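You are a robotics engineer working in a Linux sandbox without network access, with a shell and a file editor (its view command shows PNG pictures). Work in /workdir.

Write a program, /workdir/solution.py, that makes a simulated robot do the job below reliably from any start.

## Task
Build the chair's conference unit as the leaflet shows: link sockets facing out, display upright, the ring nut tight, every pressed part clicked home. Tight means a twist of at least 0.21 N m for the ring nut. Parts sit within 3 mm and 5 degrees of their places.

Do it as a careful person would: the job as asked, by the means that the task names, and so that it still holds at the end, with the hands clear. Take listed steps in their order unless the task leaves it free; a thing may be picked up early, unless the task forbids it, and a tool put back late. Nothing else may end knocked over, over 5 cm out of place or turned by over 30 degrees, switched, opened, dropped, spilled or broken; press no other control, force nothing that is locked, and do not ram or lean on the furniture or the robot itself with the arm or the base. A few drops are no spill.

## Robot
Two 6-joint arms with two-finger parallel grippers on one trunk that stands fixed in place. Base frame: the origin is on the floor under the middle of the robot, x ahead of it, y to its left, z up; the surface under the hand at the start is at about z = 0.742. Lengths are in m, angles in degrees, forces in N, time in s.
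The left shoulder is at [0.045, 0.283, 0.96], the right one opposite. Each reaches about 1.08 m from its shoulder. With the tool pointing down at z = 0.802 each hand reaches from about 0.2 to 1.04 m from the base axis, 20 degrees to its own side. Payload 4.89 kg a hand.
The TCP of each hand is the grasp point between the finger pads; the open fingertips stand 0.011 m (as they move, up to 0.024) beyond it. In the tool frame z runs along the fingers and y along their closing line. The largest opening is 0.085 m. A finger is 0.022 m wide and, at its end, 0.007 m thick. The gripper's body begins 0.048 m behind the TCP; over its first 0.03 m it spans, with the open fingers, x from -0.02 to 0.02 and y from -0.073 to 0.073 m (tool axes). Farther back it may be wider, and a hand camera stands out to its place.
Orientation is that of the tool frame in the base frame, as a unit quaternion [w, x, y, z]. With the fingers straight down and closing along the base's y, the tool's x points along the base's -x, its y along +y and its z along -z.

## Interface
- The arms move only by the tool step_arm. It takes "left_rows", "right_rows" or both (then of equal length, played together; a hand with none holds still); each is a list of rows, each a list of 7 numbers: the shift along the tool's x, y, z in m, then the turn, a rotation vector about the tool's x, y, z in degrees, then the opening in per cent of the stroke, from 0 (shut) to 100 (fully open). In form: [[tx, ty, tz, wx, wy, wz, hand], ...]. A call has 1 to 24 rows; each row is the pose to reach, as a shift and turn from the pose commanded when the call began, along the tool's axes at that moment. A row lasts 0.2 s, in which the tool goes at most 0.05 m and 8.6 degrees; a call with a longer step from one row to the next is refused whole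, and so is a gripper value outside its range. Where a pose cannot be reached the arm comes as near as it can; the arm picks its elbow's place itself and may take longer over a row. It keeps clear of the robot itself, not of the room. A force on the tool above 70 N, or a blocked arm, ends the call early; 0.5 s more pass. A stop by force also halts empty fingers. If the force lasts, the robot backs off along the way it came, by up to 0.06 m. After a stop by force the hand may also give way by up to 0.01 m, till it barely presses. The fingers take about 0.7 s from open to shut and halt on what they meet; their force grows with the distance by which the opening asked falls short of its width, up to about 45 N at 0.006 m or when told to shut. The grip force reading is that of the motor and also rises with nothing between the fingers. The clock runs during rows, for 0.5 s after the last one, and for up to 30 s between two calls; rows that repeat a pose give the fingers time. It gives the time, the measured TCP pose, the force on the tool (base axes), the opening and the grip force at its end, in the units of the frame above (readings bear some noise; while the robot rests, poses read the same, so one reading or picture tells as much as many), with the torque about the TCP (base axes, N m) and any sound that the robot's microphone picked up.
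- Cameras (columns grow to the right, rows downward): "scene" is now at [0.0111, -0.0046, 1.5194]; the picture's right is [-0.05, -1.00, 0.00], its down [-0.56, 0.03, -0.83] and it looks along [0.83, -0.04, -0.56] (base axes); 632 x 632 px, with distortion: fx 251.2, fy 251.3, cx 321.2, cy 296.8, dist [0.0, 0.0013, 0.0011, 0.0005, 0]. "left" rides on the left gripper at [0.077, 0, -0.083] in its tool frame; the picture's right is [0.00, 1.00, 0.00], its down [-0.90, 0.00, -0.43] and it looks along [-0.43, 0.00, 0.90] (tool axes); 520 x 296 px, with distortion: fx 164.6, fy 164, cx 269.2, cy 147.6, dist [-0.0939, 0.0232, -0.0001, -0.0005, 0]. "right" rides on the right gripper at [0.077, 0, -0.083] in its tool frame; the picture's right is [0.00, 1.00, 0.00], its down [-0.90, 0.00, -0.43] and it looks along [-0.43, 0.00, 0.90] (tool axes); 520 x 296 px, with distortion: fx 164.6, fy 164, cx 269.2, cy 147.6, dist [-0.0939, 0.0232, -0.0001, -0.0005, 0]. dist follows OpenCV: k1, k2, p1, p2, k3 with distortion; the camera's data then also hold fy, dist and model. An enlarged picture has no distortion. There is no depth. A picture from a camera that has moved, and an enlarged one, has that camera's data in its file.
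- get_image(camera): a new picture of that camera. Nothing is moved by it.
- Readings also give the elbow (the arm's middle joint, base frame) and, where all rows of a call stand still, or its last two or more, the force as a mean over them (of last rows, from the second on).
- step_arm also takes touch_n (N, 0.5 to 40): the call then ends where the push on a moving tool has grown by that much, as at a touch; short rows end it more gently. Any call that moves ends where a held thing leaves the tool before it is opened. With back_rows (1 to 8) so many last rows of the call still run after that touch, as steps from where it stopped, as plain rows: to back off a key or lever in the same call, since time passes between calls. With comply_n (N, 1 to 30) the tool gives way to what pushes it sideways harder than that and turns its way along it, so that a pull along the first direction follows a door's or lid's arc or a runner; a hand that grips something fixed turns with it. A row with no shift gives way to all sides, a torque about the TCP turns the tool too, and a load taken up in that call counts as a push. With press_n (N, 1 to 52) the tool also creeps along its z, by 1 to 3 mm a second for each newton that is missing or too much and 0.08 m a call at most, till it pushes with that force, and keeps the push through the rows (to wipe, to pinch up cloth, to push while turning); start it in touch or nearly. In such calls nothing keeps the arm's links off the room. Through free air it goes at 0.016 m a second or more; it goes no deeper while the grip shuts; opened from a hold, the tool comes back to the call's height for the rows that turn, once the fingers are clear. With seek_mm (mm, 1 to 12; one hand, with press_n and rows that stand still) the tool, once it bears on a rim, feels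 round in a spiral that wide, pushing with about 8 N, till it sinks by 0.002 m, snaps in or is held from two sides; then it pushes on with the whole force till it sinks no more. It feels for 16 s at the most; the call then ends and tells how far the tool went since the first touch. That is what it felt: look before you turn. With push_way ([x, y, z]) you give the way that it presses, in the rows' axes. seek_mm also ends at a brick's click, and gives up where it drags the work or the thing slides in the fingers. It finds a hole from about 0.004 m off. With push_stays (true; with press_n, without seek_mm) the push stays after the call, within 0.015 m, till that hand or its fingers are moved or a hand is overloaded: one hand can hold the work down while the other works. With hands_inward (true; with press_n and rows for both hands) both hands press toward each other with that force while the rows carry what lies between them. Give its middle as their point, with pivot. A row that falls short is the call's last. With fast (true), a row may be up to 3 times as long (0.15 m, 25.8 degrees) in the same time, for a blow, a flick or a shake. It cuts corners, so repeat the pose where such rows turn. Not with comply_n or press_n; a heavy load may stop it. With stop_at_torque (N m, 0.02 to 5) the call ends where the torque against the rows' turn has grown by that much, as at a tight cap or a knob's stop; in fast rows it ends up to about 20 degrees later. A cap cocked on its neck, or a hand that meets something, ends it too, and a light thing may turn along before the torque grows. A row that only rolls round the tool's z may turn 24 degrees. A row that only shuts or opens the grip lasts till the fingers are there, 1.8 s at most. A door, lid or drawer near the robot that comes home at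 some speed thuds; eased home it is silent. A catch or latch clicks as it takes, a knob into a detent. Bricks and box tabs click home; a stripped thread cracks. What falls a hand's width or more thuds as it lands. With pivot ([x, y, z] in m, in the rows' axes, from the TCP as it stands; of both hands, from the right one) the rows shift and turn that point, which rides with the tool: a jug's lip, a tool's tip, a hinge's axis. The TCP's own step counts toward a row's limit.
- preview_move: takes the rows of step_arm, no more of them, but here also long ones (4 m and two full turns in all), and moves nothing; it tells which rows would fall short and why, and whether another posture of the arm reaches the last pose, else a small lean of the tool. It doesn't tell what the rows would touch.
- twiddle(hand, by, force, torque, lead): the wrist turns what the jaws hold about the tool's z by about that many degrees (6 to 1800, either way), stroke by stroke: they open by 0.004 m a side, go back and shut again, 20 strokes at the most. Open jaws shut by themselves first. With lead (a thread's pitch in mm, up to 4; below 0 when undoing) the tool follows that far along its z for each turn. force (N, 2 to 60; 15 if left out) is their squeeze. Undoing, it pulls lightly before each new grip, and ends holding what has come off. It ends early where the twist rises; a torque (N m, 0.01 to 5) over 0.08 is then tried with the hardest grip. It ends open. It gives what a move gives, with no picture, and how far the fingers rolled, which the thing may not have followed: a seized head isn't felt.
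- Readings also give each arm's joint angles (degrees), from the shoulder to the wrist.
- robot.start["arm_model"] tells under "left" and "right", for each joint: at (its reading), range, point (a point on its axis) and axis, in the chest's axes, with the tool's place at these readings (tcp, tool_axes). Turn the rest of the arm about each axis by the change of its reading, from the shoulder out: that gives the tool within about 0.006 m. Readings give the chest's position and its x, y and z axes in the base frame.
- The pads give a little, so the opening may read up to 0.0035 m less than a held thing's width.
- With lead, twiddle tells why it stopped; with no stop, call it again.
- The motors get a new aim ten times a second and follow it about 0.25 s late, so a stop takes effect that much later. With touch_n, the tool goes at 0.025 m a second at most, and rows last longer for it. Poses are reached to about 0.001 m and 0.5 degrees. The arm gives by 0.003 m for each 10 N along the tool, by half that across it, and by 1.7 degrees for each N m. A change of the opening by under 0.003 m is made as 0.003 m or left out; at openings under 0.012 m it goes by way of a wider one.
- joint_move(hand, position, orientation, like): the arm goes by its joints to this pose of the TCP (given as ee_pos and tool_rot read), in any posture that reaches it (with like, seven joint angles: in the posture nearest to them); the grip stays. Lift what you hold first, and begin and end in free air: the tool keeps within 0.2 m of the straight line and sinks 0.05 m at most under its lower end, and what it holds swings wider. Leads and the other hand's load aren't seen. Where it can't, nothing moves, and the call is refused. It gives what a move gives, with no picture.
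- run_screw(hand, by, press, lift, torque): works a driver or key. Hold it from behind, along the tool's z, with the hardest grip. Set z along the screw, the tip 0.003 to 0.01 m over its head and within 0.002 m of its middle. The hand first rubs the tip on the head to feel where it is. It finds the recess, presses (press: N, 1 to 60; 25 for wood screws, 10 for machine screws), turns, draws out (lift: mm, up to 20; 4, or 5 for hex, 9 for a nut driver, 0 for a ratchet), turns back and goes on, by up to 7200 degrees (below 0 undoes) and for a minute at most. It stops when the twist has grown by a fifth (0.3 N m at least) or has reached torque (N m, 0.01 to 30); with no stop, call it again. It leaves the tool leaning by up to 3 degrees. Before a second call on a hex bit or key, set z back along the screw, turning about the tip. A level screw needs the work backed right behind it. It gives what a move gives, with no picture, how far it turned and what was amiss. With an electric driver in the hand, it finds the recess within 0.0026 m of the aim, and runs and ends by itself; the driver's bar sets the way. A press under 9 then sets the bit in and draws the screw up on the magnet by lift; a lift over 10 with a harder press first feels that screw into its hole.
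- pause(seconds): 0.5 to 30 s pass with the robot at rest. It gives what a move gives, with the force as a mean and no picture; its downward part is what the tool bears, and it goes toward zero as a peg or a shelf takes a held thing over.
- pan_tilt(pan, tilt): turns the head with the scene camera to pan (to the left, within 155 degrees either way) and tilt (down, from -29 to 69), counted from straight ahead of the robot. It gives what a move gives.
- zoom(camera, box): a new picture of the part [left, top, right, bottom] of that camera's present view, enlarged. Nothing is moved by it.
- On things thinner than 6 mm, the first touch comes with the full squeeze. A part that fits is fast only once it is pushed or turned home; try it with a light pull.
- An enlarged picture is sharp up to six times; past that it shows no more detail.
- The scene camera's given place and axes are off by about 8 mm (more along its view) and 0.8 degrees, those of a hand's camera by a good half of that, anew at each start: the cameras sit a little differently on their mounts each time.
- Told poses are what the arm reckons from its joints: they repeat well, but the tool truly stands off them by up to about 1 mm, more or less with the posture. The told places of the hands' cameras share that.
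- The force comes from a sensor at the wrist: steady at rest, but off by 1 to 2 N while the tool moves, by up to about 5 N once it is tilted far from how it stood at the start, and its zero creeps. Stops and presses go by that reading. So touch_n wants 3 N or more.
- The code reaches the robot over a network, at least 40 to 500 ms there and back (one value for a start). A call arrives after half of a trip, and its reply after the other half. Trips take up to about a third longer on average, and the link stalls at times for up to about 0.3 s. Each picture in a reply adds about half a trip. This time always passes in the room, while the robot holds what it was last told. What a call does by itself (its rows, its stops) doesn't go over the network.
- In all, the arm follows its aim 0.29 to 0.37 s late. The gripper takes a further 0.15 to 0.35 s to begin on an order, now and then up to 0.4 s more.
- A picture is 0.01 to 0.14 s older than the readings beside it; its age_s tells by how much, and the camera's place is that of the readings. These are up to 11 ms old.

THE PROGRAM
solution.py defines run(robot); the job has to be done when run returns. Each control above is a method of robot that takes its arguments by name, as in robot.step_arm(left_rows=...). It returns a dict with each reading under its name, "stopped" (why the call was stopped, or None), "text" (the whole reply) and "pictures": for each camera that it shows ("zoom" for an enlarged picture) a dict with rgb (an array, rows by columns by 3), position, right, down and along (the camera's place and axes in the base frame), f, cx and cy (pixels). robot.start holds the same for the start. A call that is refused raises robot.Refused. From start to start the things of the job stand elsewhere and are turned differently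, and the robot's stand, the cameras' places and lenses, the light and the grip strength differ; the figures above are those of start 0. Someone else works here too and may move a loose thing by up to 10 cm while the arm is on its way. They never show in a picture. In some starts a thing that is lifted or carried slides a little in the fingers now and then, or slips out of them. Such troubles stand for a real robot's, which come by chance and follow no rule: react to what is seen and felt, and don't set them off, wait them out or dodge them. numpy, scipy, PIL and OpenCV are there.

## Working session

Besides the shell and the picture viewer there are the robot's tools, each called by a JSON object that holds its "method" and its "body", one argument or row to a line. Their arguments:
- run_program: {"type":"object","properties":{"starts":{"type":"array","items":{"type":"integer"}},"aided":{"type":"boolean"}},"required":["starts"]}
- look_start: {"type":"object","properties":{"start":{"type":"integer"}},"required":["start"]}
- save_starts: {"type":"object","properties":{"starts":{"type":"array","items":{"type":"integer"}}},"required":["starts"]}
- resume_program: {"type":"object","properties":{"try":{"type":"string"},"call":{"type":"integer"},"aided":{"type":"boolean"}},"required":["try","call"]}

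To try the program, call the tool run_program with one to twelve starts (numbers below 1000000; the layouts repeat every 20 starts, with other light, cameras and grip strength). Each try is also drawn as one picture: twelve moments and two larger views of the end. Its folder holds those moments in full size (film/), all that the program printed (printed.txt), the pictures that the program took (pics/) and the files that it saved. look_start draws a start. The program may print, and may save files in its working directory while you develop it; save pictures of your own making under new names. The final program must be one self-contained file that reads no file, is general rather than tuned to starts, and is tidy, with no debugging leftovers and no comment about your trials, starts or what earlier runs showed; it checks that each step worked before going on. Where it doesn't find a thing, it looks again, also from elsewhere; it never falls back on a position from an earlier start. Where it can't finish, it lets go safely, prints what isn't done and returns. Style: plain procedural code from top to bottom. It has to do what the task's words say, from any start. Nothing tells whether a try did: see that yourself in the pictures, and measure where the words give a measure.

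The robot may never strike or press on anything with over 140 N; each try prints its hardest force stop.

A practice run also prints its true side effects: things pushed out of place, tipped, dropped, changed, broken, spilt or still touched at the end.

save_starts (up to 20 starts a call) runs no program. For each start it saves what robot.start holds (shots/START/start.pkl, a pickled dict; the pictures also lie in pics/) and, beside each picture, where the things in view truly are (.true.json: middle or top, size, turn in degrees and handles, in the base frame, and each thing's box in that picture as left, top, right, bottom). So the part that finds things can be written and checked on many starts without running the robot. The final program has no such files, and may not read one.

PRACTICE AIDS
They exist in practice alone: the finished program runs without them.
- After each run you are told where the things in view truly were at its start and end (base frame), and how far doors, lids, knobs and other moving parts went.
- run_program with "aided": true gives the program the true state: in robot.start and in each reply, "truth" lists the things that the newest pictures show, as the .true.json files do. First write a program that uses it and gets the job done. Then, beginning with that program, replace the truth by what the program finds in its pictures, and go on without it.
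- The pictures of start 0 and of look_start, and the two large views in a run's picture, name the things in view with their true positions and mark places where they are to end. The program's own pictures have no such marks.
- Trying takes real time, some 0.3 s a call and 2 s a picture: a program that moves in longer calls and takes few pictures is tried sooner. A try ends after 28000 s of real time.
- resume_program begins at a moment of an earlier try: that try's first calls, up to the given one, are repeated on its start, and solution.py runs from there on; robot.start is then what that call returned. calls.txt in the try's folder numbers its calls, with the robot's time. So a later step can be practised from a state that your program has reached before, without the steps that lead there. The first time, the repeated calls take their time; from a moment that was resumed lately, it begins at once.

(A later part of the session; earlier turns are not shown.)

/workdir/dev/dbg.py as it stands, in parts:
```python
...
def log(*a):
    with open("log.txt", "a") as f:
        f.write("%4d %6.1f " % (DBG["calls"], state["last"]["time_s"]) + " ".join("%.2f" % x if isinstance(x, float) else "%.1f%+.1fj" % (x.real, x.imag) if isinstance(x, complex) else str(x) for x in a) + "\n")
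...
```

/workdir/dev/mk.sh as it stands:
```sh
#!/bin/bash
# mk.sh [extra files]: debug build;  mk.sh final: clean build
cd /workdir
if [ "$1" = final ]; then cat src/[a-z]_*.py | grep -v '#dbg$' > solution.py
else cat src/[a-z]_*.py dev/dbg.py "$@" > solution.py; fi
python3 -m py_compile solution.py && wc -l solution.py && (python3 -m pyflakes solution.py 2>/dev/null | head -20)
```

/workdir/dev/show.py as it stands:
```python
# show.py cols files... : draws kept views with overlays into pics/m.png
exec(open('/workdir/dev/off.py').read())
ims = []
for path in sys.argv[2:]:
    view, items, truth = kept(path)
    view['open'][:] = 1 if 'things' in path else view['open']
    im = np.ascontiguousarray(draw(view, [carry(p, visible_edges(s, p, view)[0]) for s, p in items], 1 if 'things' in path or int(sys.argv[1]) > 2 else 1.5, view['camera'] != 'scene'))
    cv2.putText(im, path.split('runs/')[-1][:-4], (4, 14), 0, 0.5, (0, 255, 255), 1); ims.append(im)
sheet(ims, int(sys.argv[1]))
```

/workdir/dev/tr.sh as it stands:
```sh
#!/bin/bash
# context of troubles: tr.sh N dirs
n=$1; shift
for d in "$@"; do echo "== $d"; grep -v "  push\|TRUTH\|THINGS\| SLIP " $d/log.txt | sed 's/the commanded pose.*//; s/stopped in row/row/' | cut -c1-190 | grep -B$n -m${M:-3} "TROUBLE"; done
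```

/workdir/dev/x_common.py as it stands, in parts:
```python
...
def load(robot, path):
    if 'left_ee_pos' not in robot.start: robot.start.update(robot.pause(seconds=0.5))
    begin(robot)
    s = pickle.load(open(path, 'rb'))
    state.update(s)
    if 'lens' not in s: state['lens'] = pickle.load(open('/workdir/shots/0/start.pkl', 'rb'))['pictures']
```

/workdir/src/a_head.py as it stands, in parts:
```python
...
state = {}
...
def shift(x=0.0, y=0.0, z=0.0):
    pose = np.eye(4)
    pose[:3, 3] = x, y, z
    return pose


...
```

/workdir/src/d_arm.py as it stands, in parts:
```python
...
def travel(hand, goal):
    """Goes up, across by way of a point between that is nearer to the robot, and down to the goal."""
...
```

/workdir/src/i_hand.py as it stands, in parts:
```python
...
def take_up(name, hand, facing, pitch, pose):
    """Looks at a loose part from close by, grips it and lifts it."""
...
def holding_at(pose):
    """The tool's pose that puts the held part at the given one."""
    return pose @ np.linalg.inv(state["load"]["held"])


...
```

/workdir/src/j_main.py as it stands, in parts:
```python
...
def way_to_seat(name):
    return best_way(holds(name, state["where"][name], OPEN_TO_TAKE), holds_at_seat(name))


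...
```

```bash
cd /workdir && for d in runs/01[45]*; do echo "=== $d"; grep -v "  push\|THINGS" $d/log.txt | grep -B5 -A3 " SLIP" | grep -v "TRUTH" | sed 's/the commanded pose.*//' | cut -c1-170; done
```

```text
=== runs/014_start41
 178  298.9 peck 0 7.03 
 181  302.8 peck 0.8+0.0j 6.83 
 185  308.1 peck -0.8+0.0j 6.53 
 189  314.1 peck 0.4+0.7j 6.33 
 190  316.6 !  stopped in row 4 (left hand): the held thing left the tool; 
 190  316.6 SLIP [897.6  87.2 822.2] stopped in row 4 (left hand): the held thing left the tool; 
 190  316.6 TROUBLE the left arm was stopped: stopped in row 4 (left hand): the held thing left the tool; 
 199  327.7 again: unit [-2.4  -0.77 -0.01  0.   -0.    0.67] 0.47
=== runs/014_start42
=== runs/014_start47
=== runs/014_start52
=== runs/015_start0
 478  761.4 unit [ 0.13 -0.19  0.07  0.02 -0.   -0.08] 0.80
 479  761.4 SEATED gooseneck [ 0.02 -0.03 -0.31  0.07  0.26 -0.  ] 0.55 T-
 479  761.4 TAKE foam right 0 15
 482  768.9 seen [-1.24 -1.61  0.    0.   -0.   -0.  ] 0.97 T-
 485  774.9 !  stopped in row 2 (right hand): the held thing left the tool; 
 485  774.9 SLIP [ 908.8 -283.9  780.5] stopped in row 2 (right hand): the held thing left the tool; 
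 485  774.9 shut 23.20 3.00 [-0.34  0.34 -0.58 -0.1  -0.06  0.13]
 488  781.5 in hand [-0.78  0.12 -0.    0.01 -0.03 -0.  ] 0.57 | slid [ 0.57  2.53 -1.66 -1.09 -0.71  0.  ] 0.59 T-
 489  781.5 unit [ 0.41  1.13 -0.32  0.02  0.03  0.07] 0.85
=== runs/015_start41
  40   78.2 CAL right [ 7.99 -1.16 -3.96  0.17  0.38  0.25] 0.29 [882.57  72.52 742.39] -102.32
  40   78.2 TAKE driver right 0 25
  43   86.2 seen [-2.05 -2.56  0.    0.   -0.   -0.  ] 0.55 T[ 0.9 -1.6 -0.4] top -0.6 yaw 0
  46   92.5 shut 45.20 49.80 [ 0.28  0.15  0.03 -0.09 -0.07  0.14]
  47   94.0 !  stopped in row 3 (right hand): the held thing left the tool; 
  47   94.0 SLIP [ 906.6 -352.9  850.6] stopped in row 3 (right hand): the held thing left the tool; 
  47   94.0 TROUBLE the right arm was stopped: stopped in row 3 (right hand): the held thing left the tool; 
  68  116.1 again: unit [ 0.01 -0.    0.    0.   -0.    0.11] 0.86
=== runs/015_start43
 280  501.7 stroke 880 -0.01 [1.4 0.5 0.9] 29.20 18.60 
 285  515.1 stroke 990 0.06 [1.8 0.5 3.5] 30.00 17.40 
 290  528.1 stroke 1100 0.03 [ 1.9 -0.1  3.3] 29.20 18.90 
 295  541.7 stroke 1210 0.05 [-1.8 -0.5 10. ] 25.60 2.90 
 299  550.5 !  stopped in row 2 (right hand): the held thing left the tool; 
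 299  550.5 SLIP [897.3 -24.7 820. ] stopped in row 2 (right hand): the held thing left the tool; 
 300  552.4 !  stopped in row 5 (right hand): the torque grew by the amount asked; 
 300  552.4 stroke 1320 -0.06 [ 0.9 -0.2 -0.5] 29.20 17.40 
 307  563.0 !  stopped in row 3 (right hand): the held thing left the tool; 
 307  563.0 SLIP [896.5 -24.6 820.6] stopped in row 3 (right hand): the held thing left the tool; 
 307  563.0 TROUBLE the right arm was stopped: stopped in row 3 (right hand): the held thing left the tool; 
 319  571.2 again: unit [-0.09  1.08  0.   -0.   -0.    0.05] 0.87
--
 473  819.4 unit [-0.2  -0.22 -0.32  0.03  0.01 -0.05] 0.86
 474  819.4 SEATED gooseneck [-0.6  -0.62 -0.4   0.44  0.66  0.  ] 0.64 T[ 1.3  0.1 -0.4] top -0.4 yaw 0
 474  819.4 TAKE foam right 0 25
 477  828.0 seen [-2.38 -2.49  0.   -0.    0.   -0.  ] 0.93 T-
 480  834.2 !  stopped in row 2 (right hand): the held thing left the tool; 
 480  834.2 SLIP [ 746.1 -377.2  780.5] stopped in row 2 (right hand): the held thing left the tool; 
 480  834.2 shut 26.00 0.10 [-0.38  0.3   0.06  0.06  0.05 -0.18]
 483  841.7 in hand [ 0.99  1.11 -0.   -0.01 -0.57  0.  ] 0.76 | slid [ 1.21  1.48 -0.08  0.4  -1.46  0.  ] 0.76 T-
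 484  841.7 unit [ 0.04 -0.13  0.19  0.02 -0.04 -0.01] 0.90
=== runs/015_start44
=== runs/015_start45
 471  754.9 unit [ 0.37 -0.09 -0.29  0.01 -0.09  0.01] 0.90
 473  758.7 !  stopped in row 6 (right hand): the force on the tool changed by as much as was asked; 
 473  758.7 TROUBLE the right arm was stopped: stopped in row 6 (right hand): the force on the tool changed by as much as was asked; 
 475  760.2 !  stopped in row 4 (right hand): the held thing left the tool; 
 475  760.2 SLIP [801.4  19.2 849.1] stopped in row 4 (right hand): the held thing left the tool; 
 475  760.2 TROUBLE the right arm was stopped: stopped in row 4 (right hand): the held thing left the tool; 
 488  770.3 again: unit [-0.18 -0.41 -0.    0.   -0.   -0.19] 0.75
=== runs/015_start47
=== runs/015_start50
=== runs/015_start52
```

View /workdir/runs/015_start0/film.png

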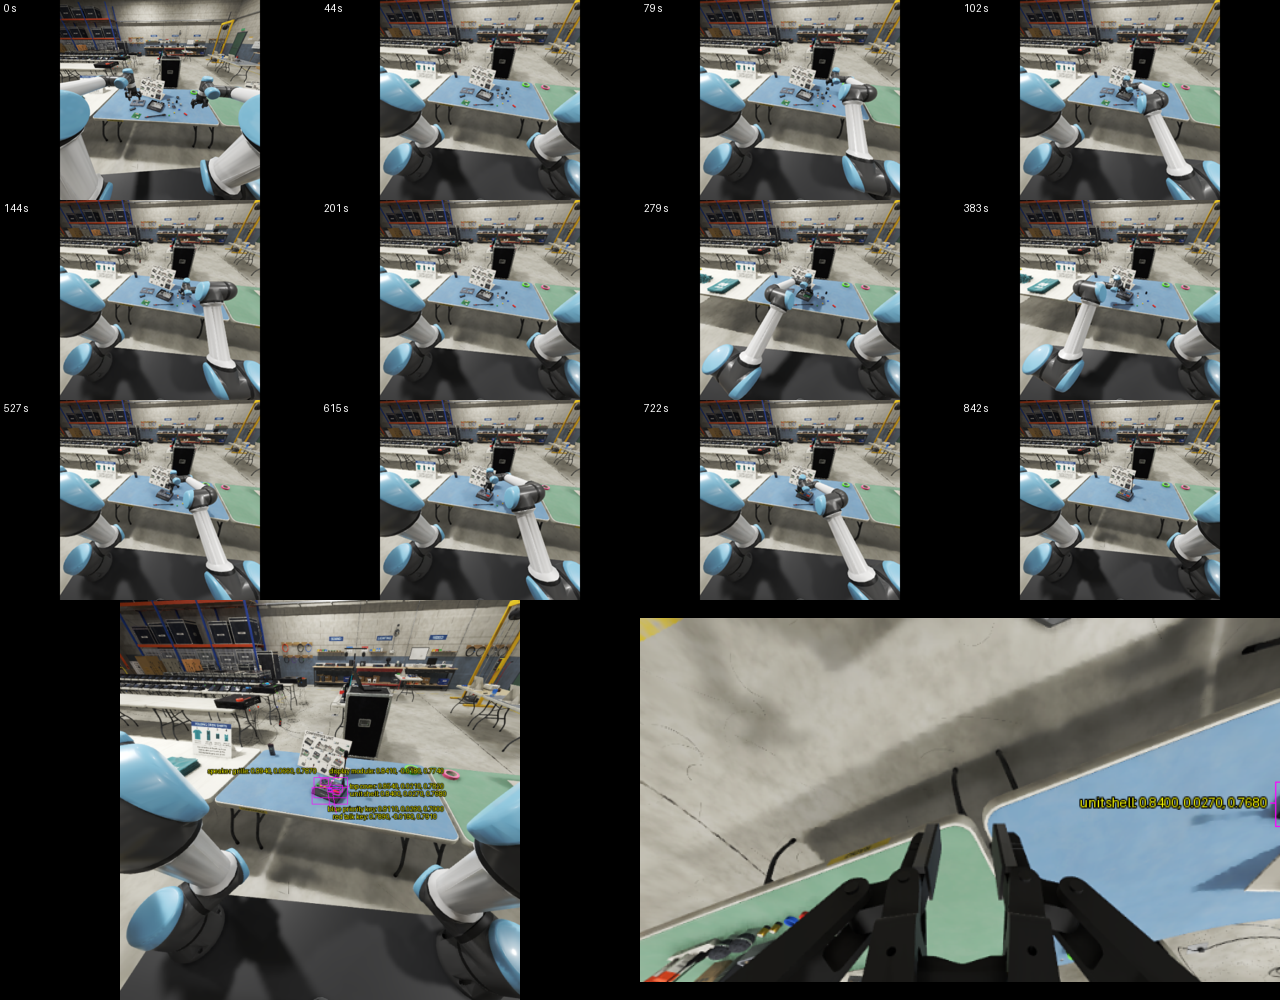

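```bash
cd /workdir && dev/tr.sh 8 runs/015_start0; grep "TRUTH" runs/015_start0/log.txt | cut -c1-600; echo; grep -v "  push" runs/015_start41/log.txt | sed -n '14,30p' | cut -c1-500; sed -n '40,52p' runs/015_start41/calls.txt | cut -c1-250
```

```text
== runs/015_start0

  40   78.2 TAKE driver right 0 25
  43   86.2 seen [-2.05 -2.56  0.    0.   -0.   -0.  ] 0.55 T[ 0.9 -1.6 -0.4] top -0.6 yaw 0
  46   92.5 shut 45.20 49.80 [ 0.28  0.15  0.03 -0.09 -0.07  0.14]
  47   94.0 !  stopped in row 3 (right hand): the held thing left the tool; the commanded pose is now the measured one
  47   94.0 SLIP [ 906.6 -352.9  850.6] stopped in row 3 (right hand): the held thing left the tool; the commanded pose is now the measured one 25.50
  47   94.0 TROUBLE the right arm was stopped: stopped in row 3 (right hand): the held thing left the tool; the commanded pose is now the measured one
  48   94.0 TRUTH [('shell', [0.866, 0.076, 0.768], [0.742, 0.795], -102.0), ('ballast', [0.983, -0.109, 0.753], [0.742, 0.764], -74.0), ('board', [0.819, 0.266, 0.751], [0.742, 0.76], -105.0), ('socket', [0.983, -0.183, 0.752], [0.742, 0.763], -119.0), ('socket', [0.935, -0.251, 0.752], [0.742, 0.763], -97.0), ('driver', [0.915, -0.331, 0.761], [0.729, 0.792], -139.0), ('cover', [1.037, 0.32, 0.753], [0.742, 0.764], -95.0), ('display', [0.793, 0.395, 0.749], [0.742, 0.756], -100.0), ('nut', [0.
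  68  116.1 again: unit [ 0.01 -0.    0.    0.   -0.    0.11] 0.86
  68  116.1 THINGS missing ['driver'] {'shell': (882, 72, -102), 'leaflet': (1092, -77, -92), 'cover': (1036, 320, -94), 'board': (817, 266, -104), 'gooseneck': (724, -69, 7), 'display': (790, 393, -99), 'grille': (861, -153, -89), 'foam': (776, -379, -89), 'red key': (651, -218, -98), 'blue key': (737, -202, -64), 'orange key': (805, -141, -89), 'yellow key': (877, -225, -89), 'green key': (793, -64, -89), 'socket 1': (983, -182, -118), 'socket 2': (936, -251, -96), 'ballast': (984, -109, -72),
  68  116.1 TROUBLE the driver was not found
  69  116.1 TRUTH [('shell', [0.866, 0.076, 0.768], [0.742, 0.795], -102.0), ('ballast', [0.983, -0.109, 0.753], [0.742, 0.764], -74.0), ('board', [0.819, 0.266, 0.751], [0.742, 0.76], -105.0), ('socket', [0.983, -0.183, 0.752], [0.742, 0.763], -119.0), ('socket', [0.935, -0.251, 0.752], [0.742, 0.763], -97.0), ('driver', [0.91, -0.303, 0.76], [0.726, 0.794], -155.0), ('cover', [1.037, 0.32, 0.753], [0.742, 0.764], -95.0), ('display', [0.793, 0.395, 0.749], [0.742, 0.756], -100.0), ('nut', [0.89
  77  116.1 again: unit [ 0.   -0.    0.    0.   -0.    0.01] 0.85
  77  116.1 THINGS missing ['driver'] {'shell': (882, 72, -102), 'leaflet': (1092, -77, -92), 'cover': (1036, 320, -94), 'board': (817, 266, -104), 'gooseneck': (724, -69, 7), 'display': (790, 393, -99), 'grille': (861, -153, -89), 'foam': (776, -379, -89), 'red key': (651, -218, -99), 'blue key': (737, -202, -64), 'orange key': (805, -141, -90), 'yellow key': (877, -225, -89), 'green key': (793, -64, -89), 'socket 1': (936, -251, -96), 'socket 2': (983, -182, -118), 'ballast': (984, -109, -72),
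  77  116.1 TROUBLE the driver was not found
  78  116.1 TRUTH [('shell', [0.866, 0.076, 0.768], [0.742, 0.795], -102.0), ('ballast', [0.983, -0.109, 0.753], [0.742, 0.764], -74.0), ('board', [0.819, 0.266, 0.751], [0.742, 0.76], -105.0), ('socket', [0.983, -0.183, 0.752], [0.742, 0.763], -119.0), ('socket', [0.935, -0.251, 0.752], [0.742, 0.763], -97.0), ('driver', [0.91, -0.303, 0.76], [0.726, 0.794], -155.0), ('cover', [1.037, 0.32, 0.753], [0.742, 0.764], -95.0), ('display', [0.793, 0.395, 0.749], [0.742, 0.756], -100.0), ('nut', [0.89
  86  116.1 again: unit [ 0.    0.01  0.    0.   -0.   -0.  ] 0.85
  86  116.1 THINGS missing ['driver'] {'shell': (882, 72, -102), 'leaflet': (1092, -77, -92), 'cover': (1036, 320, -94), 'board': (817, 266, -104), 'gooseneck': (724, -69, 7), 'display': (790, 393, -99), 'grille': (861, -153, -90), 'foam': (776, -379, -89), 'red key': (651, -218, -99), 'blue key': (737, -202, -64), 'orange key': (805, -141, -89), 'yellow key': (877, -225, -89), 'green key': (793, -64, -89), 'socket 1': (936, -251, -96), 'socket 2': (983, -182, -118), 'ballast': (984, -109, -72),
40 78.4 s zoom
41 82.3 s step_arm
42 86.2 s step_arm
43 86.3 s zoom
44 87.8 s step_arm
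45 90.3 s step_arm
46 92.5 s step_arm
47 94.0 s step_arm
48 94.1 s zoom
49 96.4 s step_arm
50 98.6 s step_arm
51 99.8 s step_arm
52 101.1 s step_arm
```

```bash
cd /workdir && grep -h "in hand\|TAKE\|shut" runs/015_start{0,43,45,47,50,52}/log.txt | awk '/TAKE/{n=$0; sub(/.*TAKE /,"",n)} /in hand/{s=$0; sub(/.*in hand /,"",s); printf "%-24s %s\n", n, s}' | sed 's/  */ /g; s/ yaw.*//' | cut -c1-190 | sort | head -120
```

```text
ballast left 0 10 [-0.33 0.03 -0.02 -0.2 -0.09 0.12] 0.79 | slid [-0.33 0.19 -0.22 -0.28 -0.08 0.13] 0.80 T[ 0.3 0.3 -0.2] top -0.3
ballast left 0 40 [-0.41 -0.35 -0.01 -0.13 -0.06 0.07] 0.79 | slid [-0.73 -1.86 0.3 0.16 -0.04 -0.1 ] 0.68 T[-0.1 -0.7 -0.3] top 0.5
ballast right 0 20 [-0.26 1.01 0.02 0.19 -0.13 0.09] 0.81 | slid [-0.3 0.63 0.24 -0.39 -0.19 -0.07] 0.83 T[ 0.1 -0. 0.7] top 0.5
ballast right 0 20 [-0.31 0.48 0.03 -0.23 -0.28 0.1 ] 0.80 | slid [-0.22 0.05 0.34 -0.33 -0.38 0.05] 0.85 T[-0.5 -0.7 0.3] top 0.2
ballast right 0 20 [-0.42 -0.13 0.02 -0.17 -0.14 -0. ] 0.84 | slid [-0.4 -0.28 0.13 -0.16 -0.18 -0.01] 0.84 T[ 0.2 -1. 1.2] top 1.0
ballast right 0 25 [-0.16 1.01 0.02 -0.16 -0.39 0.1 ] 0.62 | slid [ 0.12 -0.57 0.91 -0.49 0.02 0.02] 0.75 T[ 0.3 -0.3 -0.2] top 0.7
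blue key right 0 10 [ 0.29 0.72 0.01 -0.14 -0.01 0.06] 0.71 | slid [-0.49 -0.26 1.08 0.1 1.03 1.2 ] 0.83 T[ 1.6 -0.7 0.3] top 0.2
blue key right 0 25 [ 0.12 0.54 0.02 0.32 0.03 -0.03] 0.94 | slid [0.16 0.03 0.34 0.38 0.11 0.02] 0.91 T[ 0.1 -1.5 2.2] top 2.1
blue key right 0 5 [ 0.37 -0.3 0. 0.5 0.01 0.13] 0.92 | slid [ 0.36 -0.43 0.17 0.56 -0.03 0.12] 0.91 T[ 0.3 -1.3 0.6] top 1.5
blue key right 0 5 [ 0.93 0.57 0.01 0.54 -0.06 0.28] 0.95 | slid [ 0.85 -0.22 0.82 0.18 -0.24 0.21] 0.94 T[ 1.2 -0.1 -0.2] top 0.6
board left 0 0 [-0.36 -0.42 0.02 -0.01 0.24 0.12] 0.84 | slid [-0.36 -0.45 0.13 0.01 0.26 0.11] 0.86 T[-0.3 0.4 -0.2] top 0.2
board left 0 0 [0.44 0.15 0.03 0.23 0.23 0. ] 0.87 | slid [0.47 0.08 0.16 0.28 0.33 0.01] 0.88 T[ 0.1 -0.1 -0.8] top -0.2
board left 0 10 [-0.22 -0.09 -0.01 -0.09 0.12 0.09] 0.83 | slid [-0.22 -0.05 -0.09 -0.11 0.13 0.09] 0.83 T[ 0.1 -0.6 -0.2] top 1.1
board left 0 15 [-0.06 0.01 0.03 0.28 0.14 0.3 ] 0.85 | slid [-0.03 -0.13 0.21 0.18 0.25 0.34] 0.84 T[-0. -0.2 -1. ] top -0.6
board left 0 5 [ 0.6 -0.19 0.03 0.15 0.17 -0.03] 0.84 | slid [ 0.62 -0.25 0.13 0.15 0.23 -0.03] 0.85 T[ 0.6 -0.7 -0.4] top 0.1
board left 0 5 [-0.59 -0.2 0.02 0.37 0.19 0.06] 0.87 | slid [-0.59 -0.24 0.11 0.39 0.21 0.06] 0.88 T[-0.4 0.3 -0.1] top 0.5
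cover left 0 0 [ 0.19 -0.41 0.04 -0.19 -0.13 1.34] 0.88 | slid [ 0.19 -0.34 0.42 0.13 0.03 1.37] 0.88 T[ 0.8 0.3 -5.9] top 2.0
cover left 0 0 [ 1.22 -0.9 0.08 -0.22 0. 1.02] 0.88 | slid [ 1.24 -0.94 0.52 -0.12 0.11 1.03] 0.91 T[ 1.5 -0.5 -4.8] top 1.5
cover left 0 10 [ 0.06 -0.52 0.11 -0.11 -0.16 1.18] 0.86 | slid [ 0.13 -0.73 0.68 -0.01 -0.09 1.22] 0.94 T[ 0. -0.7 -5.7] top 2.3
cover left 0 15 [-0.21 0.02 0.08 -0.57 -0.42 1.67] 0.81 | slid [-0.22 -0.21 0.86 -0.29 -0.18 1.81] 0.97 T[-0.1 0.3 -5.1] top 2.4
cover left 0 15 [-1.01 -0.35 0.02 -0.14 0.01 1.2 ] 0.88 | slid [-1.03 -0.37 0.13 -0.09 0.04 1.24] 0.89 T[-0.9 -0.9 -5.5] top 0.7
cover left 0 25 [-1.78 -0.07 -0.07 2.94 0.13 0.23] 0.87 | slid [-1.92 0.21 -0.39 3.09 0.17 0.32] 0.92 T[ -1.9 -0.1 -10. ] top 4.9
display left 0 0 [ 0.17 -0.21 0.02 0.31 0.25 -0.31] 0.76 | slid [-0.01 -0.61 0.44 -0.18 0.38 -0.22] 0.76 T[-0.1 -0.7 -0.8] top -0.1
display left 0 0 [ 0.17 -0.52 -0.02 0.26 0. -0.1 ] 0.83 | slid [ 0.22 -0.24 -0.39 0.55 0.08 -0.1 ] 0.85 T[ 0.6 0.2 -0.5] top -0.8
display left 0 10 [ 0.16 -0.22 -0.02 -0.04 0.02 -0.03] 0.88 | slid [ 0.19 -0.07 -0.21 -0.03 -0.03 -0.01] 0.86 T[ 0.5 -0.9 0.3] top -0.0
display left 0 10 [-0.47 -0.29 0. 0.43 0.17 0.07] 0.86 | slid [-0.36 -0.82 0.51 -1.22 0.31 0.26] 0.82 T[-1. -0.5 -0.9] top -0.1
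display left 0 10 [-0.58 0.51 0.01 0.21 -0.02 -0.13] 0.90 | slid [-0.64 0.63 -0.07 0.35 0.01 -0.11] 0.92 T[-0.5 0.3 0.4] top 0.2
display left 0 15 [-0.13 0.63 0.02 0.24 -0.2 -0.06] 0.80 | slid [-0.33 0.15 0.4 0.17 -0.17 -0.03] 0.88 T[-0.6 -0.6 -0.5] top -0.8
display left 0 5 [ 0.03 -0.54 -0.02 -0.28 -0. 0.25] 0.95 | slid [ 0.04 -0.48 -0.08 -0.27 -0.01 0.24] 0.95 T[ 0.4 -0.8 -0.6] top 0.2
display left 0 5 [-0.31 0.69 0.03 0.56 -0.03 -0.14] 0.90 | slid [-0.33 0.53 0.18 0.53 -0.05 -0.16] 0.94 T[ 0.4 -0.1 0.4] top 0.3
driver left 0 15 [ 0.03 -0.36 0.01 -0.59 -0.09 0. ] 0.68 | slid [ 0.17 -1.36 1.09 -0.77 -0.43 0. ] 0.79 T[ 0.3 -0.5 -0.5] top -0.8
driver left 0 25 [ 0.3 0.24 0.01 -0.3 -0.93 0. ] 0.46 | slid [-0.28 -2.03 1.52 -1.11 -0.49 0. ] 0.78 T[ 0.6 -0.7 0.1] top 0.7
driver right 0 15 [ 0.27 0.3 0.01 -0.45 -0.47 -0. ] 0.50 | slid [-0.35 -1.33 1.63 -0.73 0.41 -0. ] 0.83 T[-0.6 -1.6 -0.1] top -0.3
driver right 0 20 [-0.58 0.57 0.02 -0.01 0.54 0. ] 0.59 | slid [ 0.03 -1.59 1.31 -1.02 -0.02 0. ] 0.85 T[-0.1 -0.9 0.1] top -0.2
driver right 0 20 [-0.83 -0.02 0.01 -0.28 0.39 0. ] 0.58 | slid [-0.23 -1.75 1.35 -0.7 -0.28 -0. ] 0.90 T[ 0.2 -1. 0.3] top 1.0
driver right 0 30 [0.68 0.49 0.01 0.12 0.16 0. ] 0.48 | slid [ 0.66 -1.59 1.32 -0.85 -0.46 0. ] 0.65 T[ 1.4 -1.9 -0.4] top -0.7
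foam right 0 15 [-0.78 0.12 -0. 0.01 -0.03 -0. ] 0.57 | slid [ 0.57 2.53 -1.66 -1.09 -0.71 0. ] 0.59 T-
foam right 0 25 [ 0.99 1.11 -0. -0.01 -0.57 0. ] 0.76 | slid [ 1.21 1.48 -0.08 0.4 -1.46 0. ] 0.76 T-
foam right 0 30 [ 0.32 0.25 -0.01 0.03 -0.12 -0. ] 0.49 | slid [ 2.47 1.54 -0.47 0.52 -2.19 -0. ] 0.71 T-
foam right 0 30 [ 1.17 0.35 0.01 -0.03 -0.12 0. ] 0.65 | slid [ 1.23 2. -1.08 0.17 -1.87 0. ] 0.71 T-
foam right 0 30 [ 1.17 0.52 0.01 -0.05 -0.37 0. ] 0.71 | slid [ 1.28 1.9 -0.93 0.26 -1.79 -0. ] 0.75 T-
foam right 0 30 [-0.12 1.1 0.01 -0.04 0.24 0. ] 0.56 | slid [ 0.1 3.13 -0.97 0.63 1.46 -0. ] 0.63 T-
gooseneck right 0 40 [ 0.16 1.62 0.02 -0.36 -0.2 -0. ] 0.79 | slid [ 0.15 -0.34 1.03 0.25 -0.23 -0. ] 0.85 T[ 0.7 0.2 -0.2] top -0.3
gooseneck right 0 40 [ 0.43 1.18 0.02 -0.31 -0.12 0. ] 0.77 | slid [ 0.45 0.57 0.38 -0.28 -0.08 -0. ] 0.81 T-
gooseneck right 0 40 [ 1.39 -0.14 -0. -0. 0.06 -0. ] 0.31 | slid [-3.95 -2.3 -5.02 0.57 0.33 0. ] 0.57 T-
gooseneck right 0 40 [-0.22 -0.15 -0. 0.04 -0.26 0. ] 0.86 | slid [-0.26 1.85 -0.94 -0.46 -0.17 0. ] 0.70 T-
green key left 0 15 [-0.71 0.32 0.01 0.3 0.17 -0. ] 0.76 | slid [-0.83 -0.31 0.62 0.36 0.71 0. ] 0.76 T[-0.4 -0.2 0.8] top 0.8
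green key right 0 15 [-0.7 -0.3 -0. 0.34 -0.1 0. ] 0.89 | slid [-0.71 -0.06 -0.16 0.58 -0.08 -0. ] 0.95 T[-0.3 -0.7 -0. ] top 0.9
green key right 0 20 [-0.01 -0.06 0.01 0.25 0.02 -0. ] 0.96 | slid [-0.01 -0.38 0.26 0.34 -0.03 -0. ] 0.94 T[ 0.2 -0.7 -0.2] top 0.7
green key right 0 20 [-0.45 0.57 0.02 0.01 0.29 -0. ] 0.81 | slid [-0.46 -0.84 1.01 -0.06 0.52 0. ] 0.92 T[ 0.5 -0.8 -0.8] top 0.1
grille left 0 20 [ 0.41 0.08 0.05 0.5 -0.1 -0. ] 0.75 | slid [ 0.26 -0.65 0.5 0.16 0. 0. ] 0.82 T[ 0.6 -0.4 0.2] top -0.4
grille left 0 25 [-0.2 0.3 0.07 0.23 -0.01 0. ] 0.79 | slid [-0.24 -0.44 0.43 -0.05 -0.04 -0. ] 0.84 T[0.3 0. 0.2] top -0.3
grille left 0 25 [-0.52 0.13 0.04 0.27 -0.06 0. ] 0.71 | slid [-0.66 -0.86 0.59 -0.1 -0.05 0. ] 0.77 T[-0.3 0.1 -0.2] top 0.2
grille right 0 20 [ 0.75 0.52 0.01 -0.2 -0.56 0. ] 0.62 | slid [ 0.22 -0.69 1.01 -0.26 0.14 -0. ] 0.80 T[ 1. -0.5 -0.2] top 0.2
knob left 0 25 [-0.24 0.37 -0. 0.21 0.16 0. ] 0.85 | slid [-0.26 0.98 -0.34 0.7 0.42 -0. ] 0.79 T[ 0.5 -0.6 -0.3] top 0.6
knob right 0 15 [ 0.09 -0.1 0. 0.51 0.03 0. ] 0.80 | slid [ 0.11 0.01 -0.02 1.04 -0.16 -0. ] 0.84 T[-0.1 -1.1 0.5] top 0.5
knob right 0 20 [ 0.04 0.6 0.01 0.38 -0.01 -0. ] 0.96 | slid [ 0.04 0.61 0.06 0.63 -0.02 -0. ] 0.96 T[ 0.5 -1.2 0.5] top 1.4
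knob right 0 25 [ 0.91 1.42 0.02 -0.14 -0.01 0. ] 0.58 | slid [ 0.67 -0.25 1.08 0.2 0.14 0. ] 0.96 T[ 1.7 -1.4 0.1] top -0.0
nut left 0 25 [-0.32 0.7 0.01 0.04 0.11 0. ] 0.66 | slid [-0.35 0.37 0.23 -0.11 0.14 0. ] 0.65 T[ 0.7 -0.6 0.1] top 0.0
nut left 0 5 [-0.31 -0.56 0. -0. 0.13 0. ] 0.69 | slid [-0.42 -1.33 0.78 -0.88 0.34 0. ] 0.75 T[-0.5 -1.3 -0. ] top -0.1
nut right 0 15 [0.09 1.11 0.01 0.39 0.17 0. ] 0.61 | slid [ 0.02 -0.48 1.19 -0.5 0.5 0. ] 0.63 T[ 0.4 -0.8 0.4] top 0.3
nut right 0 5 [ 0.17 -0.25 0. -0.26 0.11 0. ] 0.69 | slid [ 0.26 -0.15 0.22 1.95 0.42 -0. ] 0.74 T[ 0.4 -0.5 -0.1] top -0.1
orange key left 0 10 [-0.44 0.95 0.01 0.14 -0.05 -0. ] 0.76 | slid [-0.52 0.61 0.44 0.35 0.3 -0. ] 0.76 T[0.4 0.2 0. ] top 0.9
orange key right 0 10 [-0.39 -0.16 0.01 0.32 -0.1 -0. ] 0.83 | slid [-0.43 -0.9 0.81 0.54 -0.05 -0. ] 0.93 T[ 0.5 -1.1 1.4] top 1.3
orange key right 0 10 [-0.4 -0.19 0. 0.27 -0.01 0. ] 0.90 | slid [-0.41 -0.5 0.35 0.4 0.04 0. ] 0.96 T[-0.1 -1.1 -0.2] top -0.2
orange key right 0 15 [-0.34 0.69 0.01 -0.11 -0.06 0. ] 0.71 | slid [-0.33 0.19 0.64 0.59 -0.04 -0. ] 0.96 T[ 0.2 -0.1 -0.4] top 0.5
red key right 0 0 [ 0.02 0.05 0. 0.08 -0.25 0.16] 0.96 | slid [-0.05 -0.04 0.18 0.25 -0.59 -0.07] 0.97 T[ 0.9 -0.4 0.3] top 1.0
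red key right 0 0 [ 0.4 0.33 0.02 0.31 0.12 -0.08] 0.94 | slid [ 0.42 -0.2 0.67 0.22 0.26 0.06] 0.94 T[ 1.1 -0.3 -0.7] top 0.0
red key right 0 0 [-0.8 0.35 0.01 0.16 -0.07 0.02] 0.90 | slid [-0.95 -0.07 0.57 0.11 -0.4 -0.1 ] 0.97 T[-0.8 -0.6 1.1] top 1.0
red key right 0 15 [-0.18 0.88 0.02 0.31 0.03 -0.05] 0.89 | slid [-0.05 0.41 0.47 0.54 -0.06 -0.03] 0.98 T[-0.1 -1. 2.1] top 1.9
socket 1 left 0 20 [-0.18 0.23 0. 0.01 -0.35 -0.29] 0.89 | slid [-0.08 0.15 0.05 -0.01 -0.71 -0.42] 0.90 T[ 0.9 -0.4 -0.9] top -0.2
socket 1 left 0 20 [-0.8 0.62 0. -0.32 -0.33 -0.34] 0.87 | slid [-0.8 1.05 -0.28 -0.19 -0.32 -0.3 ] 0.84 T[-0.5 -1.1 0.4] top 1.0
socket 1 left 0 20 [-0.81 -0.28 -0. -0.12 -0.38 -0.06] 0.87 | slid [-1.03 0.13 -0.27 -0.03 0.24 0.83] 0.81 T[ 0.1 -1.4 -0.5] top 0.1
socket 1 right 0 15 [-0.39 0.67 0.01 0.08 -0.01 -0.17] 0.74 | slid [-0.36 0.19 0.41 -0.29 -0.34 0.01] 0.85 T[-0.2 -0.9 -0. ] top 0.5
socket 1 right 0 20 [ 0.32 1.1 0.02 0.08 -0.13 0.08] 0.65 | slid [-0.03 -0.42 0.94 -0.14 -0.26 -0.11] 0.85 T[ 0. -1.9 -0.1] top 0.5
socket 1 right 0 20 [-0.13 1.79 0.02 -0.07 0.01 -0.11] 0.69 | slid [-0.37 -0.77 1.41 -0.62 -0.66 -1.22] 0.81 T[-0.1 -1.2 -0.2] top 0.2
socket 1 right 0 20 [-0.57 0.32 0.01 1.21 -0.15 0.23] 0.83 | slid [-0.83 -0.92 0.82 -0.25 -0.47 0.01] 0.80 T[-0.6 -1.1 0.7] top 1.3
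socket 1 right 0 25 [-0.6 0.59 0.02 0.05 -0.16 0.02] 0.74 | slid [-0.33 -1.1 0.89 -0.14 -0.32 0.09] 0.92 T[ 0.4 -0.9 0.1] top 0.7
socket 2 left 0 20 [-0.66 0.25 0. -0.21 -0.26 -0.31] 0.84 | slid [-0.65 0.64 -0.23 -0.12 -0.28 -0.18] 0.85 T[-0.3 -0.8 0.2] top 0.7
socket 2 left 0 20 [-0.84 -0.21 -0. -0.22 -0.34 -0.1 ] 0.85 | slid [-0.86 0.16 -0.26 -0.19 -0.61 -0.28] 0.83 T[-0.1 -0.8 -0.9] top 0.7
socket 2 right 0 20 [ 0.51 0.62 0.02 -0.01 0.11 0.04] 0.79 | slid [ 0.17 -0.65 0.92 -0.1 0.15 -0.06] 0.82 T[ 0.2 -1.4 -0.9] top 0.7
socket 2 right 0 20 [-0.03 1.39 0.03 0.1 -0.32 0.21] 0.71 | slid [-0.17 -0.12 0.92 -0.08 -0.34 0.27] 0.82 T[-0. -1.2 -0.1] top 0.5
socket 2 right 0 25 [ 0.28 1.7 0.02 -0.07 0.08 -0.02] 0.66 | slid [-0.12 -1.14 1.33 -0.45 0.1 -0.08] 0.89 T[ 1. -0.7 -0.7] top 0.9
socket 2 right 0 30 [-0.16 0.7 0.01 0.03 -0.08 0.09] 0.54 | slid [ 0.22 -1.8 1.55 -0.2 -0.56 0.03] 0.84 T[ 0.4 -1.2 0.2] top 1.8
yellow key left 0 5 [-1.26 0.41 0.01 0.42 0.14 -0. ] 0.84 | slid [-1.45 -0.54 1.25 0.4 1.02 0. ] 0.82 T[-1.2 0.2 0.3] top 0.2
yellow key right 0 10 [-0.85 0.54 0.01 0.36 -0.23 -0. ] 0.86 | slid [-0.81 -0.06 0.67 0.53 -0.47 0. ] 0.96 T[-0.3 -0.2 1.1] top 1.0
yellow key right 0 15 [-0.2 0.74 0. 0.23 -0.04 -0. ] 0.70 | slid [-0.17 -0.41 1.39 1.73 -0.14 0. ] 0.93 T[-0.1 -1.2 1.2] top 1.2
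yellow key right 0 15 [-0.6 0.8 0.01 -0.01 -0.04 0. ] 0.73 | slid [-0.66 -0.04 0.82 0.35 0.13 -0. ] 0.93 T[ 0.1 -1.2 -0.4] top -0.5
```

```bash
cd /workdir && awk '$1>=140 && $1<=222' runs/015_start0/log.txt | grep -v "  push" | cut -c1-200; grep "driver" runs/015_start41/log.txt | grep -o "('driver', \[[^)]*)" ; ls runs/015_start41/*.pkl; python3 dev/show.py 1 runs/015_start41/v_0048_trouble.pkl
```

```text
 140  225.5 peck 0 -0.58 
 144  230.2 unit [-0.08 -0.21 -0.2  -0.04  0.02 -0.09] 0.71
 145  230.2 SEATED board [-0.4   0.72  0.1  -0.32  0.06  0.14] 0.89 T[-0.1  0.6 -0.3] top 0.4 yaw 0
 145  230.2 TAKE display left 0 5
 147  234.5 seen [-0.15  1.51 -0.    0.    0.   -0.17] 0.99 T[ 0.6 -0.3 -0.2] top -0.3 yaw -0
 150  241.1 shut 76.00 44.70 [-0.24  0.17 -0.33  0.14  0.05 -0.23]
 153  246.3 in hand [-0.31  0.69  0.03  0.56 -0.03 -0.14] 0.90 | slid [-0.33  0.53  0.18  0.53 -0.05 -0.16] 0.94 T[ 0.4 -0.1  0.4] top 0.3 yaw 0
 154  246.3 unit [-0.12  0.29  0.15  0.01 -0.02  0.19] 0.85
 159  254.1 peck 0 4.71 
 162  257.9 peck 0.8+0.0j 4.61 
 165  261.6 peck -0.8+0.0j 4.61 
 168  265.4 peck 0.4+0.7j 4.51 
 171  269.1 peck -0.4-0.7j 4.71 
 175  273.9 peck -0.4+0.7j 4.61 
 179  278.9 peck 0.4-0.7j 4.51 
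 182  282.6 in hand [ 0.03 -0.54 -0.02 -0.28 -0.    0.25] 0.95 | slid [ 0.04 -0.48 -0.08 -0.27 -0.01  0.24] 0.95 T[ 0.4 -0.8 -0.6] top 0.2 yaw 0
 183  282.6 unit [-0.09  0.16 -0.09 -0.    0.   -0.01] 0.53
 188  290.3 peck 0 4.78 
 192  295.1 peck 1.6+0.0j 4.78 
 196  300.2 peck -1.6+0.0j 4.78 
 200  305.0 peck 0.8+1.4j 4.78 
 203  309.0 peck -0.8-1.4j 4.88 
 206  312.8 peck -0.8+1.4j 4.68 
 210  317.7 peck 0.8-1.4j 4.48 
 213  321.0 ! heard: snap None
 217  325.8 unit [ 0.18  0.04 -0.25 -0.03  0.05 -0.02] 0.68
 218  325.8 SEATED display [ 0.03  0.64  0.28  0.62  0.13 -0.06] 0.93 T[ 0.8  0.4 -0. ] top -0.1 yaw 0
 218  325.8 TAKE cover left 0 10
 221  330.9 seen [-0.6   1.66  0.   -0.    0.   -0.15] 0.96 T[-0.  -0.4 -5.2] top 1.3 yaw -0
('driver', [0.915, -0.331, 0.761], [0.729, 0.792], -139.0)
('driver', [0.91, -0.303, 0.76], [0.726, 0.794], -155.0)
('driver', [0.91, -0.303, 0.76], [0.726, 0.794], -155.0)
('driver', [0.91, -0.303, 0.76], [0.726, 0.794], -155.0)
runs/015_start41/v_0013_cal.pkl
runs/015_start41/v_0015_cal.pkl
runs/015_start41/v_0018_cal.pkl
runs/015_start41/v_0021_cal.pkl
runs/015_start41/v_0024_cal.pkl
runs/015_start41/v_0029_cal.pkl
runs/015_start41/v_0031_cal.pkl
runs/015_start41/v_0034_cal.pkl
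runs/015_start41/v_0037_cal.pkl
runs/015_start41/v_0040_cal.pkl
runs/015_start41/v_0040_things.pkl
runs/015_start41/v_0043_takedriver.pkl
runs/015_start41/v_0048_trouble.pkl
runs/015_start41/v_0068_things.pkl
runs/015_start41/v_0069_trouble.pkl
runs/015_start41/v_0077_things.pkl
runs/015_start41/v_0078_trouble.pkl
runs/015_start41/v_0086_things.pkl
runs/015_start41/v_0087_trouble.pkl
```

View /workdir/pics/m.png

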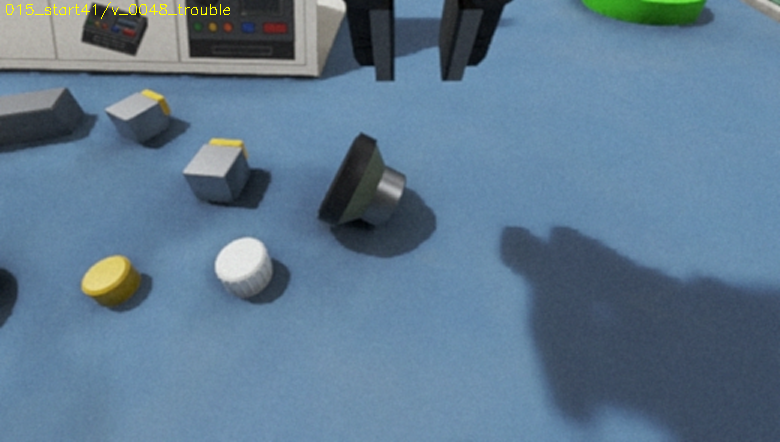

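```bash
cd /workdir && cat runs/01[45]*/log.txt | awk '/TAKE/{n=$0; sub(/.*TAKE /,"",n); sub(/ (left|right).*/,"",n); sub(/ [12]$/,"",n); a[n]=a[n] " |"} / peck /{a[n]=a[n] " " $5} END{for(k in a) print k ":" a[k]}' | sort | cut -c1-330; awk '$1>=440 && $1<=476' runs/015_start45/log.txt | grep -v "  push\|TRUTH" | cut -c1-200; sed -n '455,470p' runs/015_start45/calls.txt
```

```text
ballast: | -0.27 | 4.91 0.21 | -0.77 | 0.36 | 0.39 | -0.57 | -0.08 | -0.55 | -0.11
blue key: | -0.17 | -1.28 | -0.61 | -0.59 | -0.77
board: | 0.09 | -0.23 | -0.58 | 0.17 | -0.28 | 0.03 | 0.39 | 0.27
cover: | 7.03 6.83 6.53 6.33 | -0.40 | -0.99 | -0.73 | -2.01 | -0.95 | | -1.47 | -0.95
display: | 4.13 | 4.25 | 4.71 4.61 4.61 4.51 4.71 4.61 4.51 4.78 4.78 4.78 4.78 4.88 4.68 4.48 | 3.95 | 4.85 4.65 4.55 4.45 | 4.98 4.78 4.58 4.48 | 4.53 4.73 4.43 | 4.76 4.66 4.86 4.76 4.76 4.76 4.66 4.56 4.56 4.86 4.86 4.86 4.96 4.46
driver: | 0.76 | 0.96 | 0.66 | | | | | | | | 1.62 | | 0.65 | | 0.98 | 0.84 | 1.42 | 1.16 | | 1.27
foam: | -0.61 | 14.43 13.53 12.83 12.23 11.63 10.53 -2.77 | -0.94 | | | |
gooseneck: | 1.78 | 0.89 | 0.42 | | 10.99 0.29
green key: | -0.30 | -0.29 | 0.19 | -0.29 | -0.56
grille: | 1.56 | 1.38 | 2.03 | 1.39 | 1.02
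knob: | -0.11 | -0.82 | -0.71 | -0.63 | -0.19
nut: | 5.40 | 4.39 | 3.29 | 4.39 | 4.32
orange key: | 0.90 | 0.68 | -0.54 | -0.10 | -1.03
red key: | -1.86 | -1.01 | -1.89 | -0.53 | -1.53
socket: | 0.14 | -0.16 | 0.15 | 0.93 | 0.80 | 0.93 | 0.50 | 0.87 | 1.05 | | | | | | -0.27 | 1.37 | | 0.15 | 0.56 | 0.28 | -0.27 | | 0.09 | | 0.13
yellow key: | 0.61 | -0.18 | -0.41 | -0.23 | -0.19
 441  710.2 unit [ 0.09  0.18 -0.14  0.02  0.01 -0.02] 0.86
 442  710.2 SEATED yellow key [ 0.02 -0.52  0.97 -0.08  0.42 -0.  ] 0.96 T[0.4 0.2 0.2] top 1.2 yaw 0
 442  710.2 TAKE green key right 0 15
 444  714.2 seen [ 0.14  0.56  0.    0.   -0.    0.  ] 0.90 T[ 0.5 -1.4  0.6] top 0.6 yaw 0
 447  719.9 shut 16.40 41.40 [ 0.29  0.05  0.01 -0.08  0.03  0.29]
 450  724.6 in hand [-0.7  -0.3  -0.    0.34 -0.1   0.  ] 0.89 | slid [-0.71 -0.06 -0.16  0.58 -0.08 -0.  ] 0.95 T[-0.3 -0.7 -0. ] top 0.9 yaw 0
 451  724.6 unit [-0.21 -0.3   0.14  0.01  0.02  0.05] 0.89
 456  731.9 ! heard: snap None
 456  731.9 peck 0 -0.29 
 460  736.5 unit [ 0.11  0.37  0.16  0.03 -0.02 -0.02] 0.85
 461  736.5 SEATED green key [-0.34 -0.1   0.15  0.43  0.28 -0.  ] 0.96 T[ 0.5 -0.6 -0.1] top 0.9 yaw 0
 461  736.5 TAKE gooseneck right 0 40
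 463  740.9 seen [-4.68 -0.09 14.67 -0.    3.55  0.02] 0.90 T-
 466  746.9 shut 20.40 40.30 [ 9.06  4.17 -1.4   0.29 -0.2   0.17]
 468  753.3 off aim [ -0.92  -2.13 -10.32  -0.09  -0.19   0.15]
 470  754.9 in hand [ 1.39 -0.14 -0.   -0.    0.06 -0.  ] 0.31 | slid [-3.95 -2.3  -5.02  0.57  0.33  0.  ] 0.57 T-
 471  754.9 unit [ 0.37 -0.09 -0.29  0.01 -0.09  0.01] 0.90
 473  758.7 !  stopped in row 6 (right hand): the force on the tool changed by as much as was asked; the commanded pose now lies on the row's line, as far along as the tool got
 473  758.7 TROUBLE the right arm was stopped: stopped in row 6 (right hand): the force on the tool changed by as much as was asked; the commanded pose now lies on the row's line, as far along as the 
 475  760.2 !  stopped in row 4 (right hand): the held thing left the tool; the commanded pose is now the measured one
 475  760.2 SLIP [801.4  19.2 849.1] stopped in row 4 (right hand): the held thing left the tool; the commanded pose is now the measured one 0.00
 475  760.2 TROUBLE the right arm was stopped: stopped in row 4 (right hand): the held thing left the tool; the commanded pose is now the measured one
455 730.8 s step_arm
456 731.9 s step_arm
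457 732.8 s step_arm
458 734.2 s step_arm
459 736.5 s step_arm
460 736.6 s zoom
461 736.9 s zoom
462 740.9 s step_arm
463 740.9 s zoom
464 742.8 s step_arm
465 745.1 s step_arm
466 746.9 s step_arm
467 748.4 s step_arm
468 753.3 s step_arm
469 754.9 s step_arm
470 755.0 s zoom
```

```bash
cd /workdir && cat > dev/res.py <<'EOF'


# ---------------------------------------------------------------- resume (debug only)
def restore(robot, path):
    state.update(pickle.load(open(path, "rb")))
    lens = pickle.load(open(os.path.dirname(path) + "/lens.pkl", "rb")) if os.path.exists(os.path.dirname(path) + "/lens.pkl") else None
    state.update(robot=robot, last=dict(robot.start))
    if lens is None:
        lens = {c: robot.get_image(camera=c)["pictures"][c] for c in ("left", "right", "scene")}
    state["lens"] = lens
    call("pause", seconds=0.5)
EOF
cat > dev/r1.py <<'EOF'
def run(robot):
    restore(robot, "/workdir/runs/015_start45/state_0461.pkl")
    global call
    c0 = call
    def call(control, **a):
        r = c0(control, **a)
        if control == "step_arm":
            log("TEXT", [l for l in r["text"].splitlines() if not l.startswith(("left_", "chest", "head", "right_ft", "right_wrist", "right_grip", "right_tool"))])
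        return r
    way = way_to_seat("gooseneck")
    take_up("gooseneck", *way[:4])
    travel("right", holding_at(way[4] @ shift(z=32)))
EOF
dev/mk.sh dev/res.py dev/r1.py
```

```text
1427 solution.py
```

{"method": "resume_program", "body": {
  "try": "015_start45",
  "call": 461,
  "aided": true
}}

```text
start 45: the program ran to its end; ended at 755 s after 11 calls; force stops 0; side effects: chair neck is still touched; picture: runs/016_start45/film.png
truly, at the start (base frame, m): unit shell middle [0.806, 0.095, 0.768], turned -92.0 degrees; steel ballast middle [0.922, -0.006, 0.753], turned -77.0 degrees; main board middle [0.736, 0.32, 0.751], turned -89.0 degrees; link socket block middle [0.992, -0.024, 0.752], turned -41.0 degrees; link socket block middle [0.899, -0.075, 0.752], turned -124.0 degrees; loudspeaker driver middle [0.923, -0.272, 0.757], turned -93.0 degrees; top cover middle [0.905, 0.348, 0.753], turned -99.0 degrees; display module middle [0.669, 0.468, 0.749], turned -115.0 degrees; ring nut middle [0.814, -0.057, 0.747], turned -79.0 degrees; speaker grille middle [0.844, -0.152, 0.749], turned -94.0 degrees; green vote key middle [0.688, -0.055, 0.748], turned -72.0 degrees; yellow vote key middle [0.695, -0.1, 0.748], turned -82.0 degrees; orange vote key middle [0.767, -0.066, 0.748], turned -71.0 degrees; blue priority key middle [0.713, -0.194, 0.748], turned -121.0 degrees; red talk key middle [0.702, -0.25, 0.748], turned -101.0 degrees; volume knob middle [0.911, -0.147, 0.75], turned -81.0 degrees
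truly, at the end (base frame, m): unit shell middle [0.807, 0.095, 0.768], turned -92.0 degrees; main board middle [0.805, 0.055, 0.764], turned -92.0 degrees; top cover middle [0.823, 0.095, 0.782], turned -92.0 degrees; display module middle [0.826, 0.055, 0.774], turned -92.0 degrees; ring nut middle [0.865, 0.019, 0.789], turned -42.0 degrees; speaker grille middle [0.841, 0.152, 0.787], turned -65.0 degrees; green vote key middle [0.784, 0.176, 0.79], turned -29.0 degrees; yellow vote key middle [0.784, 0.148, 0.79], turned -38.0 degrees; orange vote key middle [0.783, 0.12, 0.79], turned -73.0 degrees; blue priority key middle [0.782, 0.082, 0.791], turned -92.0 degrees; red talk key middle [0.78, 0.032, 0.79], turned -92.0 degrees; volume knob middle [0.869, 0.101, 0.792], turned -67.0 degrees; short gooseneck middle [0.864, 0.021, 0.944], turned -172.0 degrees; leaflet middle [1.159, 0.081, 0.875], turned -93.0 degrees
```

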